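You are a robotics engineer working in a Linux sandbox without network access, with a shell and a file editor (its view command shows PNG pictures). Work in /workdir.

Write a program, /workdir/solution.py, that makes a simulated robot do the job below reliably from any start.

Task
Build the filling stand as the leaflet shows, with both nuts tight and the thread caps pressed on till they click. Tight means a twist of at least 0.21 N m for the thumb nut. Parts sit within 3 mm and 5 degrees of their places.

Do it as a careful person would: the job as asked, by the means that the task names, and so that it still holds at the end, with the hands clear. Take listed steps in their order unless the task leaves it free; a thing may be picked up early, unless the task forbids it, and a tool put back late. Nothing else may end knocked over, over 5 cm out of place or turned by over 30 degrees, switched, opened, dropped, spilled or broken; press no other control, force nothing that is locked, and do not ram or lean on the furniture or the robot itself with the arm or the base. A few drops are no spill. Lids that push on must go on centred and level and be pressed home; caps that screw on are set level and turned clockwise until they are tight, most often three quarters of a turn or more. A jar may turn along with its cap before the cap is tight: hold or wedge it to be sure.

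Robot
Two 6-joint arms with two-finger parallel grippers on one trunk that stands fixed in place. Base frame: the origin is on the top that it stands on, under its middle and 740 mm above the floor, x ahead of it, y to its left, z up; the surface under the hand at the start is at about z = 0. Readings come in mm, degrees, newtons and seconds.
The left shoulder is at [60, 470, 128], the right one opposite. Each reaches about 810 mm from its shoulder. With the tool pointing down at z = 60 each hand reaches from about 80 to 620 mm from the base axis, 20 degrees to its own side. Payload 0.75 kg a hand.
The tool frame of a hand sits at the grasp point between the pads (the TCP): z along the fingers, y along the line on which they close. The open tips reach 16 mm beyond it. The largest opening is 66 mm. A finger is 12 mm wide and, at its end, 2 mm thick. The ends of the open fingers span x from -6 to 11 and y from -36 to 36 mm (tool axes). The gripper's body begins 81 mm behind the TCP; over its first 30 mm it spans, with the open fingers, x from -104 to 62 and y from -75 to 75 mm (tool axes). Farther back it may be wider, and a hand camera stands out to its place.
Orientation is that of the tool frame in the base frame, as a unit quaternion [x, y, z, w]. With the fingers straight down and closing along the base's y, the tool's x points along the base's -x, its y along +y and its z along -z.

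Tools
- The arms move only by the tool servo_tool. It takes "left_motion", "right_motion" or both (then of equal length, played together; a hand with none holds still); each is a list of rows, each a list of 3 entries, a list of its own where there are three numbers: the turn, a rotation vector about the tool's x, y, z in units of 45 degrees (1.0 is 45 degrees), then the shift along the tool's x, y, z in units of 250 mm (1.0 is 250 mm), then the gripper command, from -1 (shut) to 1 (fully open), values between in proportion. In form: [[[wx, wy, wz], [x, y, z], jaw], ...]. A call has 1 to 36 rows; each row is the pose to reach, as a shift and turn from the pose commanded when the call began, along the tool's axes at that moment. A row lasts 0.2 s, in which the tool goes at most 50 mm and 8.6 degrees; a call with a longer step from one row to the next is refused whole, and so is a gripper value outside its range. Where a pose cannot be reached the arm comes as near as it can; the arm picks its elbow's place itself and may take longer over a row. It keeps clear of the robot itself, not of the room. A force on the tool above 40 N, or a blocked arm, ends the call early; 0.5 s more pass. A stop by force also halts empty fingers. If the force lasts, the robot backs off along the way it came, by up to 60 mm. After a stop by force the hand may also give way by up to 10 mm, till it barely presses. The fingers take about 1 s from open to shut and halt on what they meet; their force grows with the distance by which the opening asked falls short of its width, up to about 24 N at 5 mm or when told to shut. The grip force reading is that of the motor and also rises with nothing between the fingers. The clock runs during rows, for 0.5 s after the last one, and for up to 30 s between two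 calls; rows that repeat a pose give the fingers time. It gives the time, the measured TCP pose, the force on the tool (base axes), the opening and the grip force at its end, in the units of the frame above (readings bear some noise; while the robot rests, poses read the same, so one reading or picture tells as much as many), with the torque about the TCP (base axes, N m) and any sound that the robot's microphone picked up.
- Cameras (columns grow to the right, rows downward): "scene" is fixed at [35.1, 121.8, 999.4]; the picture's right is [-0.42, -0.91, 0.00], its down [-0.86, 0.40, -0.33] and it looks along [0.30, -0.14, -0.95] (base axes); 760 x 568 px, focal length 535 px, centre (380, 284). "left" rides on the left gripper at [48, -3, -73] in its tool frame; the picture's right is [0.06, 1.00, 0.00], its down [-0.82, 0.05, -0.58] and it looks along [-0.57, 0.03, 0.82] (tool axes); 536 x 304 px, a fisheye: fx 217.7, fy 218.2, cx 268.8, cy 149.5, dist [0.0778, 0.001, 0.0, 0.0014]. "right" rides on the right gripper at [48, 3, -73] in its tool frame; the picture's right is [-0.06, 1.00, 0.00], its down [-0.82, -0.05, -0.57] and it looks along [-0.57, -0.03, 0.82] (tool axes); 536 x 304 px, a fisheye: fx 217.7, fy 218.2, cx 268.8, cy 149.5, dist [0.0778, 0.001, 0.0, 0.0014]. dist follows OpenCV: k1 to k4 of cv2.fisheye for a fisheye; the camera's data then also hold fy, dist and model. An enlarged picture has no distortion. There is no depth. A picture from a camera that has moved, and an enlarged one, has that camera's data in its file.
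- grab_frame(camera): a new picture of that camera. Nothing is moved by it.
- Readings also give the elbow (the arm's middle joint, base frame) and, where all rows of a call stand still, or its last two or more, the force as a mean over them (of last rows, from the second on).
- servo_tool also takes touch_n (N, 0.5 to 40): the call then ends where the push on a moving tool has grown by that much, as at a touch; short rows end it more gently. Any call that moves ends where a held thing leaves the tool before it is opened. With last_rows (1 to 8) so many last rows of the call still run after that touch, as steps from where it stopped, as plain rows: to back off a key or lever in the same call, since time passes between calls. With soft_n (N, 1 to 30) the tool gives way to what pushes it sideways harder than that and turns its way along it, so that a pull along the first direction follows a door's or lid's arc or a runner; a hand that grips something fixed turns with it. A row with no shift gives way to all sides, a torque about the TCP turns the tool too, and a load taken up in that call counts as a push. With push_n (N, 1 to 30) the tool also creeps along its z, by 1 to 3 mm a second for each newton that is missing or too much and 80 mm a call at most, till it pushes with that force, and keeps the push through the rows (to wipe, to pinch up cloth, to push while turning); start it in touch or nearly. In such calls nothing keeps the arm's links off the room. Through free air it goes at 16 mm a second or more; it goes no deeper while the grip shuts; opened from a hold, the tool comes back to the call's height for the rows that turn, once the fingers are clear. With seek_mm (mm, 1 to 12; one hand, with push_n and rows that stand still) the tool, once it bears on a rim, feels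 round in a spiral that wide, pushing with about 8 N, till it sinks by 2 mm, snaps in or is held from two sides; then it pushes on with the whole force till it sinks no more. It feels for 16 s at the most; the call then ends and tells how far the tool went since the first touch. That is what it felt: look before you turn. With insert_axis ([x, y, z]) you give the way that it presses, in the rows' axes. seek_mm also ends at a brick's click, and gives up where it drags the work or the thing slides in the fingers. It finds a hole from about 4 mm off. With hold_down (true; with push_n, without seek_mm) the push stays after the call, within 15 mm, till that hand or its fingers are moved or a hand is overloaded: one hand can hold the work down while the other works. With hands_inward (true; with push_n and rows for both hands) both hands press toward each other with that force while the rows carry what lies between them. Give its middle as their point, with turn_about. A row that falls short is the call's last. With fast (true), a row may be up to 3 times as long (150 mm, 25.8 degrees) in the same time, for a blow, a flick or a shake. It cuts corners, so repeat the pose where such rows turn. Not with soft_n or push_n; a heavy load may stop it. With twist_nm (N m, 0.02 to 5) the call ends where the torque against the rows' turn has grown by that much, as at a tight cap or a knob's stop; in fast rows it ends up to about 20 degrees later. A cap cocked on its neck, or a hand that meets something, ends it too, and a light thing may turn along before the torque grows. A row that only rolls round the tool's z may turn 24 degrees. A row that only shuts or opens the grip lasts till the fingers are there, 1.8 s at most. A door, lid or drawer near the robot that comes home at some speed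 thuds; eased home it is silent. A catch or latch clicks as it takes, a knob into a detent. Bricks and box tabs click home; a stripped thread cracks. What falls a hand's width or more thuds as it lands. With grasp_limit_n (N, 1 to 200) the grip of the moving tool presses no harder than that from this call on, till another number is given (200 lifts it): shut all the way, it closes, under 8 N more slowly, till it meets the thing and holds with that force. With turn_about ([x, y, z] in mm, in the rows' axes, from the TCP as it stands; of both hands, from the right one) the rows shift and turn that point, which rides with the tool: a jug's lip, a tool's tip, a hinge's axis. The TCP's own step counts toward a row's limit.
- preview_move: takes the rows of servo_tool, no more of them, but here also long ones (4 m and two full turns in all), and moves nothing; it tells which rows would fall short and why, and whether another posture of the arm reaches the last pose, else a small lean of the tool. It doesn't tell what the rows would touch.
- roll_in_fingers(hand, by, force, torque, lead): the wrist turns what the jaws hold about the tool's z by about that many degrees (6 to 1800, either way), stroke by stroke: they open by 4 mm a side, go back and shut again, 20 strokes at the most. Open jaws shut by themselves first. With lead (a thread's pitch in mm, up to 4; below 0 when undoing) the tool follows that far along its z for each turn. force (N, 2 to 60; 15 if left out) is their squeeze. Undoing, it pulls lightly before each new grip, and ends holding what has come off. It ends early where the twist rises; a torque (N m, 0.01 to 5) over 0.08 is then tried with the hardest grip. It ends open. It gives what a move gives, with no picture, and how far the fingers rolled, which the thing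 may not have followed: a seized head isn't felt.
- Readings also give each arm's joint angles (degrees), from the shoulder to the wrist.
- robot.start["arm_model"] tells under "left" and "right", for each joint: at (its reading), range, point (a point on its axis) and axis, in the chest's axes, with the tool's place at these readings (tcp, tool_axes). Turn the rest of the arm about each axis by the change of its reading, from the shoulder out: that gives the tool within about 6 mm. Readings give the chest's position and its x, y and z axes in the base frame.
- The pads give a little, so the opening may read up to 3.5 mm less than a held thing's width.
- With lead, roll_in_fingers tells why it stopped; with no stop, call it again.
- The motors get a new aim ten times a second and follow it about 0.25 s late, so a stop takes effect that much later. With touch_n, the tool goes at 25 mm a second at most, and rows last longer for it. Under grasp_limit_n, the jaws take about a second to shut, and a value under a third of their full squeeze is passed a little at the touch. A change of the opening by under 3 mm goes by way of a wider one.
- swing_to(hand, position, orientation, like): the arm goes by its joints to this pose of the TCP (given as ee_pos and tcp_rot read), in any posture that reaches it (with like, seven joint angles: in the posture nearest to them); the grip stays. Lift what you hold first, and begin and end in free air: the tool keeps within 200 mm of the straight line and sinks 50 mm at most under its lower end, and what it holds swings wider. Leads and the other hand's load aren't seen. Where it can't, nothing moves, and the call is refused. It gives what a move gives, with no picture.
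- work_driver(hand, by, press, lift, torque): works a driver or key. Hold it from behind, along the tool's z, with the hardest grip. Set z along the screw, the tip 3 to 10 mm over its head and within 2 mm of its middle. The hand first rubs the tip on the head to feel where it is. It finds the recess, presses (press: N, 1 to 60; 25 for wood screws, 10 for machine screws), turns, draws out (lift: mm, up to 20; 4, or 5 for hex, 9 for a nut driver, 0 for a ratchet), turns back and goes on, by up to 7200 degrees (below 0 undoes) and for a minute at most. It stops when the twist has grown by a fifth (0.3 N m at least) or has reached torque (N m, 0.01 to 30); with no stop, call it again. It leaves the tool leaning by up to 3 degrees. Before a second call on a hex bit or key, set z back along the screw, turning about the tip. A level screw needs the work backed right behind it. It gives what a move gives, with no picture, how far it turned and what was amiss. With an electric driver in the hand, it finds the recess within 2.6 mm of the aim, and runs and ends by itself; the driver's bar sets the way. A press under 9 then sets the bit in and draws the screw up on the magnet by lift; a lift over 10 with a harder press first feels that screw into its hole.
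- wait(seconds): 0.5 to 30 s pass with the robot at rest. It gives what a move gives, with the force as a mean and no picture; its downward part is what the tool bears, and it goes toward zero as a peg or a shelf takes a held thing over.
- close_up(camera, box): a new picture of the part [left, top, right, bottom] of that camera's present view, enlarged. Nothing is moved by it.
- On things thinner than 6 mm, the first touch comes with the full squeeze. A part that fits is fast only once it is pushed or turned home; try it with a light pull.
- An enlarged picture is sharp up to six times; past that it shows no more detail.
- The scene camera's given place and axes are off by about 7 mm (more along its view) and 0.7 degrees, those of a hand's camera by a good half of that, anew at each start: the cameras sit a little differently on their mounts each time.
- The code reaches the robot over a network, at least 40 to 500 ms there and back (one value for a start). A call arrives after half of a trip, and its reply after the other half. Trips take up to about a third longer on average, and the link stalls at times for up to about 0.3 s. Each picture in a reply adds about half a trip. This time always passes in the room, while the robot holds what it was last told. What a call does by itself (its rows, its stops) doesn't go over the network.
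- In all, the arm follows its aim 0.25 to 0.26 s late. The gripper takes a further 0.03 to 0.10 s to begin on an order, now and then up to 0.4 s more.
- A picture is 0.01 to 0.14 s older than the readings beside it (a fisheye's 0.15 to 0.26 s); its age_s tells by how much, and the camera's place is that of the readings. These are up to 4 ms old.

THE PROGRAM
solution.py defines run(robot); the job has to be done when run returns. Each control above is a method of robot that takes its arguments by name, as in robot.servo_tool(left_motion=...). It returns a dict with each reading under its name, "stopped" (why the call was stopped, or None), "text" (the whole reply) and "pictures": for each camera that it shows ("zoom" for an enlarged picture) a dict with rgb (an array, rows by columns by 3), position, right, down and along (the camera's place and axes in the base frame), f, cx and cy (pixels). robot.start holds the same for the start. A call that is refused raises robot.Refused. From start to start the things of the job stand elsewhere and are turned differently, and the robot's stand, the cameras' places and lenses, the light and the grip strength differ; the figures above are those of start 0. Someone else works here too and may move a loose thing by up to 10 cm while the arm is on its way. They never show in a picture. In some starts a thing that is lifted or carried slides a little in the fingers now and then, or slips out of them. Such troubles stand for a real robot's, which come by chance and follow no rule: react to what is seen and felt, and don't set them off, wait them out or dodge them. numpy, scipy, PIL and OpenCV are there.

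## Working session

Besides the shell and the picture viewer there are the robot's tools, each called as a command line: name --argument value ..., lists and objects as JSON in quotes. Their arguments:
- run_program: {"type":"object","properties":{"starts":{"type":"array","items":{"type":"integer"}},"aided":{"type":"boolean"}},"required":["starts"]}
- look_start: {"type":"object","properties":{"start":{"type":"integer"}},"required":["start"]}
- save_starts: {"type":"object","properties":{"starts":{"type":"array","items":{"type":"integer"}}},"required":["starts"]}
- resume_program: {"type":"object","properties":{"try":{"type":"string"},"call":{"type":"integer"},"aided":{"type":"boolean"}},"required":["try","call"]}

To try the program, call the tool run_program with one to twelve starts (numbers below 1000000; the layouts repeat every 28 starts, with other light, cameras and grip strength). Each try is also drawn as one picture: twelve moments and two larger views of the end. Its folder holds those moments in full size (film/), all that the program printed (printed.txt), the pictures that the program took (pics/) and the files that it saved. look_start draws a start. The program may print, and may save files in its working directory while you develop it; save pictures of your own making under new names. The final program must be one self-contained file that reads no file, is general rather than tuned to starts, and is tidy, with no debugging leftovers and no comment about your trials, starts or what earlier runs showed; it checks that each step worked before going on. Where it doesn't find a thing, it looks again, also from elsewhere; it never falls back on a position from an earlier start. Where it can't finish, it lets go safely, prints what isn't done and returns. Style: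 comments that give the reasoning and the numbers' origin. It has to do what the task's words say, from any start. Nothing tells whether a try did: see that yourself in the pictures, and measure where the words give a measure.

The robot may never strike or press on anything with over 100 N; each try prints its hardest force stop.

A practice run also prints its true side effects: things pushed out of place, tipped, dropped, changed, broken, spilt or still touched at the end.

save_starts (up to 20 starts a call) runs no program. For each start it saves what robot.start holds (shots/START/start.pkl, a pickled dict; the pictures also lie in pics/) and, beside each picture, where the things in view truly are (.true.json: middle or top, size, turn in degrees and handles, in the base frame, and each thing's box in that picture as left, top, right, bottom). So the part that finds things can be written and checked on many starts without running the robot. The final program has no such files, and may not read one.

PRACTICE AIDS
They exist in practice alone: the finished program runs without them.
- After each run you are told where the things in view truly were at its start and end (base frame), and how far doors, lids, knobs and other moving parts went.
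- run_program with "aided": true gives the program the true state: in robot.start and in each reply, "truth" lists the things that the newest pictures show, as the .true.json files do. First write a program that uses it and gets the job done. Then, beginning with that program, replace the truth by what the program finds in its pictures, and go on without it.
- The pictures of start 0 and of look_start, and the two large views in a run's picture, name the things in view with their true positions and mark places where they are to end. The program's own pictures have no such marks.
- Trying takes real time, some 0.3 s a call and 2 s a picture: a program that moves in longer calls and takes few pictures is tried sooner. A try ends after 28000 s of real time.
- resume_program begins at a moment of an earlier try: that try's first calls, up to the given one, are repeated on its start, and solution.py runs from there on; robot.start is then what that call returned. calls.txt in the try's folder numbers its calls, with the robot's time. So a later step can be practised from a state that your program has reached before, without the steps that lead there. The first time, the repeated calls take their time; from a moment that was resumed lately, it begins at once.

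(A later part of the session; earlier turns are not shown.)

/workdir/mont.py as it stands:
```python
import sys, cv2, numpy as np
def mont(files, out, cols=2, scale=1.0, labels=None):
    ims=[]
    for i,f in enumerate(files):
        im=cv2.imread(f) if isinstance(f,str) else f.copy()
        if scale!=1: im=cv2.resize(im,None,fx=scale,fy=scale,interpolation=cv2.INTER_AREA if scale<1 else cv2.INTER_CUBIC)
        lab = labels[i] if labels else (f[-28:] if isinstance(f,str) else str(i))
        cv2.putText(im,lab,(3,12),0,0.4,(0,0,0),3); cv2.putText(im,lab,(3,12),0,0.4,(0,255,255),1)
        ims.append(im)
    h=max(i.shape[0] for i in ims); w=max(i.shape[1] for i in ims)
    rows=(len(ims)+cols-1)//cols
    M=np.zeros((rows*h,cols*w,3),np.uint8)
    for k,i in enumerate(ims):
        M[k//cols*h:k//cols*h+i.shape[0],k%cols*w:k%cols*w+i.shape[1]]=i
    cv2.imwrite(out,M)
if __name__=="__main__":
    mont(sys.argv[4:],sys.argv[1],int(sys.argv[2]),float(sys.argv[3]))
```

run_program --starts '[76,127,52,53,54,55,61]'

```text
start 76: the program ran to its end; ended at 1532 s after 864 calls; force stops 1, the hardest at 40 N; side effects: none; picture: runs/027_start76/film.png
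truly, at the start (base frame, mm): stand base middle [329.0, -147.0, 111.0], turned -90.0 degrees; drip tray middle [430.0, -179.0, 11.0], turned -95.0 degrees; uncapped bottle middle [353.0, -434.0, 77.0], turned -46.0 degrees; filling funnel middle [84.0, 84.0, 39.0], turned 20.0 degrees; funnel rail middle [509.0, -165.0, 18.0], turned -90.0 degrees; uncapped bottle middle [302.0, -546.0, 77.0], turned -51.0 degrees; filling funnel middle [437.0, 0.0, 39.0], turned -66.0 degrees; strainer middle [550.0, -470.0, 9.0], turned 62.0 degrees; strainer middle [441.0, -474.0, 9.0], turned -98.0 degrees; uncapped bottle middle [263.0, -350.0, 77.0], turned -51.0 degrees; filling funnel middle [222.0, 2.0, 39.0], turned -15.0 degrees; funnel lid middle [363.0, 177.0, 13.0], turned -44.0 degrees; funnel lid middle [491.0, 126.0, 13.0], turned 88.0 degrees; spacer middle [519.0, 23.0, 25.0], turned 75.0 degrees; strainer middle [213.0, -519.0, 9.0], turned -10.0 degrees; spacer middle [153.0, -355.0, 25.0], turned -7.0 degrees
truly, at the end (base frame, mm): stand base middle [329.0, -147.0, 111.0], turned -90.0 degrees; drip tray middle [328.0, -147.0, 25.0], turned -90.0 degrees; uncapped bottle middle [328.0, -80.0, 95.0], turned 14.0 degrees; filling funnel middle [328.0, -79.0, 199.0], turned -167.0 degrees; funnel rail middle [329.0, -146.0, 188.0], turned -90.0 degrees; uncapped bottle middle [327.0, -147.0, 95.0], turned -97.0 degrees; filling funnel middle [330.0, -146.0, 199.0], turned 142.0 degrees; uncapped bottle middle [328.0, -215.0, 95.0], turned -35.0 degrees; filling funnel middle [330.0, -214.0, 199.0], turned -16.0 degrees; funnel lid middle [331.0, -213.0, 244.0], turned -40.0 degrees; funnel lid middle [328.0, -78.0, 244.0], turned 117.0 degrees; spacer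 middle [329.0, -18.0, 159.0], turned 75.0 degrees; spacer middle [329.0, -275.0, 159.0], turned -37.0 degrees; funnel lid middle [329.0, -145.0, 244.0], turned -145.0 degrees; thumb nut middle [329.0, -19.0, 200.0], turned -107.0 degrees; thread cap middle [329.0, -275.0, 220.0], turned -133.0 degrees
nut: the right arm was stopped: refused: row 1 steps farther than a row can; nothing moved
strainer: the right arm was stopped: it fell short
The filling stand is built.

start 127: the program ran to its end; ended at 1512 s after 814 calls; force stops 0; side effects: none; picture: runs/027_start127/film.png
truly, at the start (base frame, mm): stand base middle [281.0, -103.0, 111.0], turned -96.0 degrees; drip tray middle [404.0, -100.0, 11.0], turned -83.0 degrees; uncapped bottle middle [115.0, -177.0, 77.0], turned -23.0 degrees; filling funnel middle [103.0, 15.0, 39.0], turned 19.0 degrees; funnel rail middle [509.0, -115.0, 18.0], turned -90.0 degrees; uncapped bottle middle [240.0, -303.0, 26.0], turned -2.0 degrees; filling funnel middle [505.0, 74.0, 22.0], turned -18.0 degrees; strainer middle [357.0, -468.0, 9.0], turned -60.0 degrees; strainer middle [342.0, -368.0, 9.0], turned -34.0 degrees; uncapped bottle middle [436.0, -320.0, 77.0], turned 3.0 degrees; filling funnel middle [233.0, 232.0, 39.0], turned 19.0 degrees; funnel lid middle [354.0, 202.0, 13.0], turned -97.0 degrees; funnel lid middle [409.0, 287.0, 13.0], turned -77.0 degrees; spacer middle [423.0, 186.0, 25.0], turned 128.0 degrees; strainer middle [476.0, -454.0, 9.0], turned -106.0 degrees; spacer middle [151.0, -238.0, 25.0], turned -179.0 degrees
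truly, at the end (base frame, mm): stand base middle [280.0, -104.0, 111.0], turned -96.0 degrees; drip tray middle [280.0, -105.0, 25.0], turned -96.0 degrees; uncapped bottle middle [280.0, -104.0, 95.0], turned -44.0 degrees; filling funnel middle [289.0, -36.0, 199.0], turned -80.0 degrees; funnel rail middle [280.0, -105.0, 188.0], turned -96.0 degrees; uncapped bottle middle [288.0, -37.0, 95.0], turned 58.0 degrees; filling funnel middle [280.0, -104.0, 199.0], turned -66.0 degrees; strainer middle [272.0, -172.0, 227.0], turned -81.0 degrees; strainer middle [289.0, -36.0, 227.0], turned -40.0 degrees; uncapped bottle middle [273.0, -172.0, 95.0], turned 42.0 degrees; filling funnel middle [273.0, -172.0, 199.0], turned 29.0 degrees; funnel lid middle [273.0, -171.0, 244.0], turned -164.0 degrees; funnel lid middle [290.0, -37.0, 244.0], turned 141.0 degrees; spacer middle [294.0, 24.0, 159.0], turned 106.0 degrees; strainer middle [280.0, -105.0, 227.0], turned -173.0 degrees; spacer middle [266.0, -231.0, 159.0], turned 157.0 degrees
The filling stand is built.

start 52: the program ran to its end; ended at 1444 s after 847 calls; force stops 0; side effects: none; picture: runs/027_start52/film.png
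truly, at the start (base frame, mm): stand base middle [312.0, -105.0, 111.0], turned -81.0 degrees; drip tray middle [430.0, -119.0, 11.0], turned -91.0 degrees; uncapped bottle middle [178.0, -328.0, 77.0], turned 9.0 degrees; filling funnel middle [444.0, 161.0, 39.0], turned 0.0 degrees; funnel rail middle [509.0, -115.0, 18.0], turned -90.0 degrees; uncapped bottle middle [373.0, -353.0, 77.0], turned -152.0 degrees; filling funnel middle [542.0, 175.0, 39.0], turned 47.0 degrees; strainer middle [326.0, -456.0, 9.0], turned 7.0 degrees; strainer middle [402.0, -489.0, 9.0], turned -167.0 degrees; uncapped bottle middle [496.0, -424.0, 77.0], turned -153.0 degrees; filling funnel middle [118.0, 10.0, 39.0], turned 41.0 degrees; funnel lid middle [303.0, 193.0, 13.0], turned -26.0 degrees; funnel lid middle [411.0, 282.0, 13.0], turned 2.0 degrees; spacer middle [203.0, 8.0, 25.0], turned 154.0 degrees; strainer middle [252.0, -474.0, 9.0], turned 94.0 degrees; spacer middle [444.0, -339.0, 25.0], turned -5.0 degrees
truly, at the end (base frame, mm): stand base middle [312.0, -105.0, 111.0], turned -82.0 degrees; drip tray middle [311.0, -105.0, 25.0], turned -81.0 degrees; uncapped bottle middle [321.0, -173.0, 95.0], turned 18.0 degrees; filling funnel middle [302.0, -37.0, 199.0], turned -12.0 degrees; funnel rail middle [312.0, -105.0, 188.0], turned -81.0 degrees; uncapped bottle middle [310.0, -106.0, 95.0], turned -113.0 degrees; filling funnel middle [310.0, -104.0, 199.0], turned -36.0 degrees; uncapped bottle middle [302.0, -38.0, 95.0], turned -84.0 degrees; filling funnel middle [322.0, -172.0, 199.0], turned 64.0 degrees; funnel lid middle [321.0, -172.0, 244.0], turned -18.0 degrees; funnel lid middle [302.0, -38.0, 244.0], turned -109.0 degrees; spacer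 middle [293.0, 23.0, 159.0], turned 161.0 degrees; spacer middle [330.0, -232.0, 159.0], turned 16.0 degrees; funnel lid middle [309.0, -104.0, 244.0], turned -62.0 degrees; thumb nut middle [331.0, -231.0, 200.0], turned 123.0 degrees; thread cap middle [331.0, -231.0, 220.0], turned 57.0 degrees
funnel: the funnel is not where it was
The filling stand is built.

start 53: the program ran to its end; ended at 1505 s after 875 calls; force stops 0; side effects: none; picture: runs/027_start53/film.png
truly, at the start (base frame, mm): stand base middle [311.0, -162.0, 111.0], turned -87.0 degrees; drip tray middle [440.0, -141.0, 11.0], turned -90.0 degrees; uncapped bottle middle [189.0, -70.0, 77.0], turned -148.0 degrees; filling funnel middle [105.0, -7.0, 39.0], turned -170.0 degrees; funnel rail middle [509.0, -115.0, 18.0], turned -90.0 degrees; uncapped bottle middle [442.0, -433.0, 77.0], turned -88.0 degrees; filling funnel middle [394.0, 176.0, 39.0], turned -151.0 degrees; strainer middle [138.0, -214.0, 9.0], turned 34.0 degrees; strainer middle [555.0, -409.0, 9.0], turned -8.0 degrees; uncapped bottle middle [431.0, -331.0, 77.0], turned -159.0 degrees; filling funnel middle [155.0, 190.0, 39.0], turned -108.0 degrees; funnel lid middle [299.0, 218.0, 13.0], turned -175.0 degrees; funnel lid middle [542.0, 214.0, 13.0], turned 33.0 degrees; spacer middle [420.0, 38.0, 25.0], turned -176.0 degrees; strainer middle [233.0, -465.0, 9.0], turned -116.0 degrees; spacer middle [358.0, -480.0, 25.0], turned -173.0 degrees
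truly, at the end (base frame, mm): stand base middle [311.0, -162.0, 111.0], turned -87.0 degrees; drip tray middle [311.0, -163.0, 25.0], turned -87.0 degrees; uncapped bottle middle [310.0, -162.0, 95.0], turned -175.0 degrees; filling funnel middle [308.0, -95.0, 199.0], turned -150.0 degrees; funnel rail middle [311.0, -162.0, 188.0], turned -87.0 degrees; uncapped bottle middle [314.0, -230.0, 95.0], turned -40.0 degrees; filling funnel middle [312.0, -162.0, 199.0], turned -73.0 degrees; strainer middle [308.0, -94.0, 227.0], turned 23.0 degrees; uncapped bottle middle [306.0, -94.0, 95.0], turned -112.0 degrees; filling funnel middle [316.0, -229.0, 199.0], turned -135.0 degrees; funnel lid middle [316.0, -228.0, 244.0], turned 158.0 degrees; funnel lid middle [309.0, -95.0, 244.0], turned -99.0 degrees; spacer middle [304.0, -34.0, 159.0], turned -174.0 degrees; strainer middle [312.0, -162.0, 227.0], turned -128.0 degrees; spacer middle [318.0, -290.0, 159.0], turned 146.0 degrees; funnel lid middle [313.0, -161.0, 244.0], turned -20.0 degrees
strainer: the strainer is not where it was
The filling stand is built.

start 54: the program ran to its end; ended at 1318 s after 815 calls; force stops 0; side effects: none; picture: runs/027_start54/film.png
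truly, at the start (base frame, mm): stand base middle [326.0, -99.0, 111.0], turned -93.0 degrees; drip tray middle [428.0, -115.0, 11.0], turned -90.0 degrees; uncapped bottle middle [207.0, -465.0, 77.0], turned 61.0 degrees; filling funnel middle [61.0, -82.0, 39.0], turned 94.0 degrees; funnel rail middle [507.0, -110.0, 18.0], turned -92.0 degrees; uncapped bottle middle [117.0, -175.0, 77.0], turned 5.0 degrees; filling funnel middle [491.0, 104.0, 39.0], turned -159.0 degrees; strainer middle [385.0, -383.0, 9.0], turned 72.0 degrees; strainer middle [451.0, -467.0, 9.0], turned 66.0 degrees; uncapped bottle middle [494.0, -309.0, 77.0], turned -99.0 degrees; filling funnel middle [260.0, 97.0, 41.0], turned -90.0 degrees; funnel lid middle [323.0, 188.0, 13.0], turned -72.0 degrees; funnel lid middle [428.0, 249.0, 13.0], turned 85.0 degrees; spacer middle [250.0, 170.0, 25.0], turned 167.0 degrees; strainer middle [305.0, -324.0, 9.0], turned 108.0 degrees; spacer middle [521.0, -383.0, 25.0], turned 108.0 degrees
truly, at the end (base frame, mm): stand base middle [326.0, -99.0, 111.0], turned -93.0 degrees; drip tray middle [326.0, -99.0, 25.0], turned -93.0 degrees; uncapped bottle middle [330.0, -32.0, 95.0], turned 118.0 degrees; filling funnel middle [331.0, -29.0, 199.0], turned 72.0 degrees; funnel rail middle [327.0, -98.0, 188.0], turned -93.0 degrees; uncapped bottle middle [326.0, -99.0, 95.0], turned -13.0 degrees; filling funnel middle [327.0, -97.0, 199.0], turned -117.0 degrees; strainer middle [327.0, -97.0, 227.0], turned 115.0 degrees; strainer middle [324.0, -164.0, 227.0], turned 49.0 degrees; uncapped bottle middle [322.0, -168.0, 95.0], turned -71.0 degrees; filling funnel middle [324.0, -165.0, 199.0], turned -62.0 degrees; funnel lid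 middle [324.0, -164.0, 244.0], turned -60.0 degrees; funnel lid middle [330.0, -28.0, 244.0], turned -9.0 degrees; spacer middle [334.0, 30.0, 159.0], turned -152.0 degrees; strainer middle [330.0, -28.0, 227.0], turned 74.0 degrees; spacer middle [318.0, -226.0, 159.0], turned 151.0 degrees
The filling stand is built.

start 55: the program ran to its end; ended at 1673 s after 858 calls; force stops 0; side effects: none; picture: runs/027_start55/film.png
truly, at the start (base frame, mm): stand base middle [305.0, -111.0, 111.0], turned -85.0 degrees; drip tray middle [417.0, -156.0, 11.0], turned -86.0 degrees; uncapped bottle middle [186.0, -325.0, 77.0], turned 46.0 degrees; filling funnel middle [117.0, 32.0, 39.0], turned 168.0 degrees; funnel rail middle [509.0, -115.0, 18.0], turned -90.0 degrees; uncapped bottle middle [184.0, -239.0, 77.0], turned -140.0 degrees; filling funnel middle [267.0, 236.0, 39.0], turned -174.0 degrees; strainer middle [346.0, -325.0, 9.0], turned -15.0 degrees; strainer middle [221.0, -442.0, 9.0], turned -81.0 degrees; uncapped bottle middle [471.0, -386.0, 77.0], turned 84.0 degrees; filling funnel middle [371.0, 175.0, 39.0], turned -118.0 degrees; funnel lid middle [145.0, 145.0, 13.0], turned -137.0 degrees; funnel lid middle [503.0, 215.0, 13.0], turned -177.0 degrees; spacer middle [169.0, -132.0, 25.0], turned -132.0 degrees; strainer middle [326.0, -483.0, 9.0], turned 51.0 degrees; spacer middle [106.0, -104.0, 25.0], turned 4.0 degrees
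truly, at the end (base frame, mm): stand base middle [305.0, -111.0, 111.0], turned -85.0 degrees; drip tray middle [304.0, -111.0, 25.0], turned -85.0 degrees; uncapped bottle middle [309.0, -179.0, 95.0], turned 51.0 degrees; filling funnel middle [300.0, -42.0, 199.0], turned 114.0 degrees; funnel rail middle [305.0, -110.0, 188.0], turned -85.0 degrees; uncapped bottle middle [298.0, -43.0, 95.0], turned -135.0 degrees; filling funnel middle [306.0, -110.0, 199.0], turned 39.0 degrees; strainer middle [306.0, -109.0, 227.0], turned 65.0 degrees; strainer middle [312.0, -177.0, 227.0], turned -77.0 degrees; uncapped bottle middle [305.0, -110.0, 95.0], turned 120.0 degrees; filling funnel middle [312.0, -178.0, 199.0], turned -54.0 degrees; funnel lid middle [312.0, -177.0, 244.0], turned -12.0 degrees; funnel lid middle [302.0, -42.0, 244.0], turned 173.0 degrees; spacer middle [316.0, -238.0, 159.0], turned -166.0 degrees; strainer middle [302.0, -41.0, 227.0], turned -66.0 degrees; spacer middle [293.0, 17.0, 159.0], turned -21.0 degrees
The filling stand is built.

start 61: the program ran to its end; ended at 1781 s after 906 calls; force stops 0; side effects: none; picture: runs/027_start61/film.png
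truly, at the start (base frame, mm): stand base middle [323.0, -101.0, 111.0], turned -90.0 degrees; drip tray middle [434.0, -118.0, 11.0], turned -92.0 degrees; uncapped bottle middle [218.0, -418.0, 77.0], turned -97.0 degrees; filling funnel middle [335.0, 107.0, 41.0], turned -82.0 degrees; funnel rail middle [509.0, -115.0, 18.0], turned -90.0 degrees; uncapped bottle middle [278.0, -319.0, 77.0], turned 20.0 degrees; filling funnel middle [422.0, 119.0, 41.0], turned -82.0 degrees; strainer middle [228.0, -181.0, 9.0], turned 101.0 degrees; strainer middle [492.0, -394.0, 9.0], turned -142.0 degrees; uncapped bottle middle [304.0, -450.0, 77.0], turned 83.0 degrees; filling funnel middle [118.0, -28.0, 39.0], turned 143.0 degrees; funnel lid middle [137.0, 234.0, 13.0], turned 90.0 degrees; funnel lid middle [520.0, 163.0, 13.0], turned -10.0 degrees; spacer middle [214.0, 22.0, 25.0], turned 0.0 degrees; strainer middle [417.0, -285.0, 9.0], turned 82.0 degrees; spacer middle [480.0, -486.0, 25.0], turned -54.0 degrees
truly, at the end (base frame, mm): stand base middle [323.0, -102.0, 111.0], turned -90.0 degrees; drip tray middle [322.0, -102.0, 25.0], turned -90.0 degrees; uncapped bottle middle [323.0, -32.0, 95.0], turned -51.0 degrees; filling funnel middle [322.0, -32.0, 199.0], turned -11.0 degrees; funnel rail middle [322.0, -101.0, 188.0], turned -90.0 degrees; uncapped bottle middle [322.0, -102.0, 95.0], turned 50.0 degrees; filling funnel middle [321.0, -100.0, 199.0], turned -20.0 degrees; strainer middle [321.0, -100.0, 227.0], turned 11.0 degrees; strainer middle [322.0, -167.0, 227.0], turned -175.0 degrees; uncapped bottle middle [322.0, -171.0, 95.0], turned 127.0 degrees; filling funnel middle [321.0, -168.0, 199.0], turned 112.0 degrees; funnel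 lid middle [321.0, -167.0, 244.0], turned 75.0 degrees; funnel lid middle [323.0, -33.0, 244.0], turned -71.0 degrees; spacer middle [324.0, 26.0, 159.0], turned -15.0 degrees; strainer middle [322.0, -31.0, 227.0], turned 125.0 degrees; spacer middle [322.0, -230.0, 159.0], turned -99.0 degrees
strainer: the strainer is not where it was
The filling stand is built.
```

```bash
cd /workdir; rm -f tmp/end.png; python3 mont.py tmp/end.png 3 0.9 $(for d in runs/026_start50 runs/026_start51 runs/027_start*; do ls $d/film/* | tail -1; done)
```

```text
(no output)
```

View /workdir/tmp/end.png

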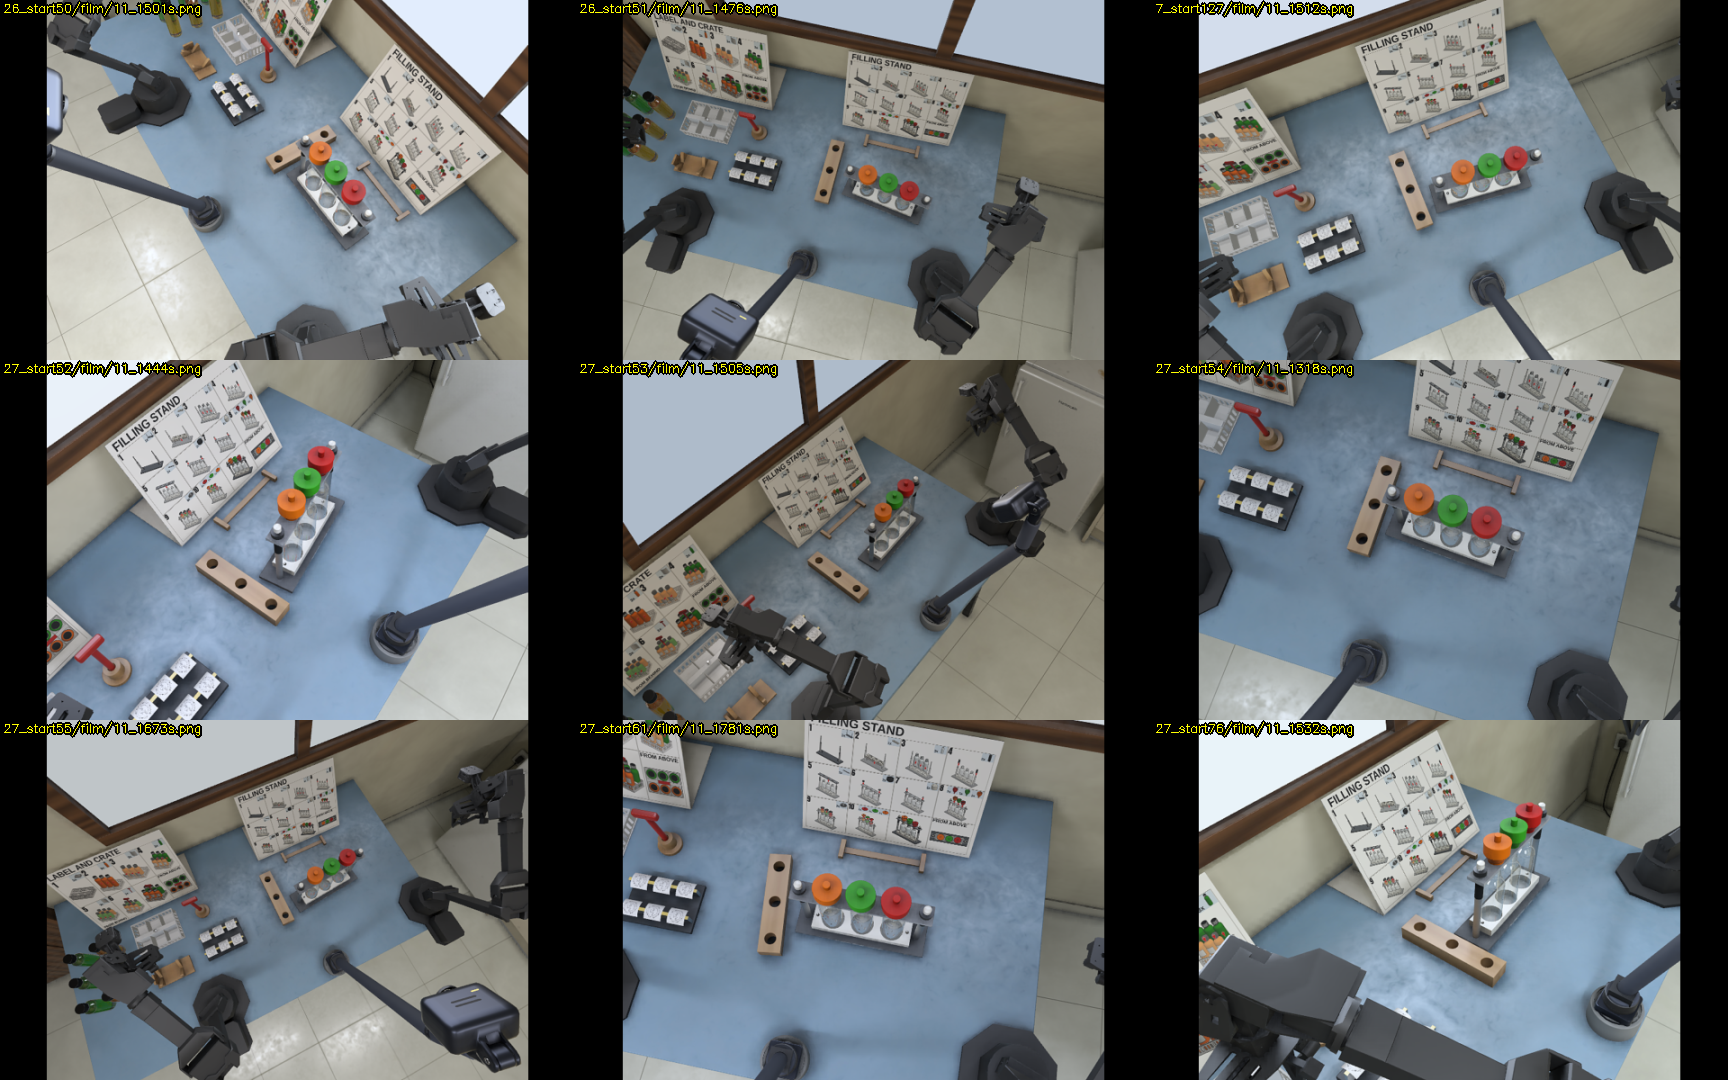

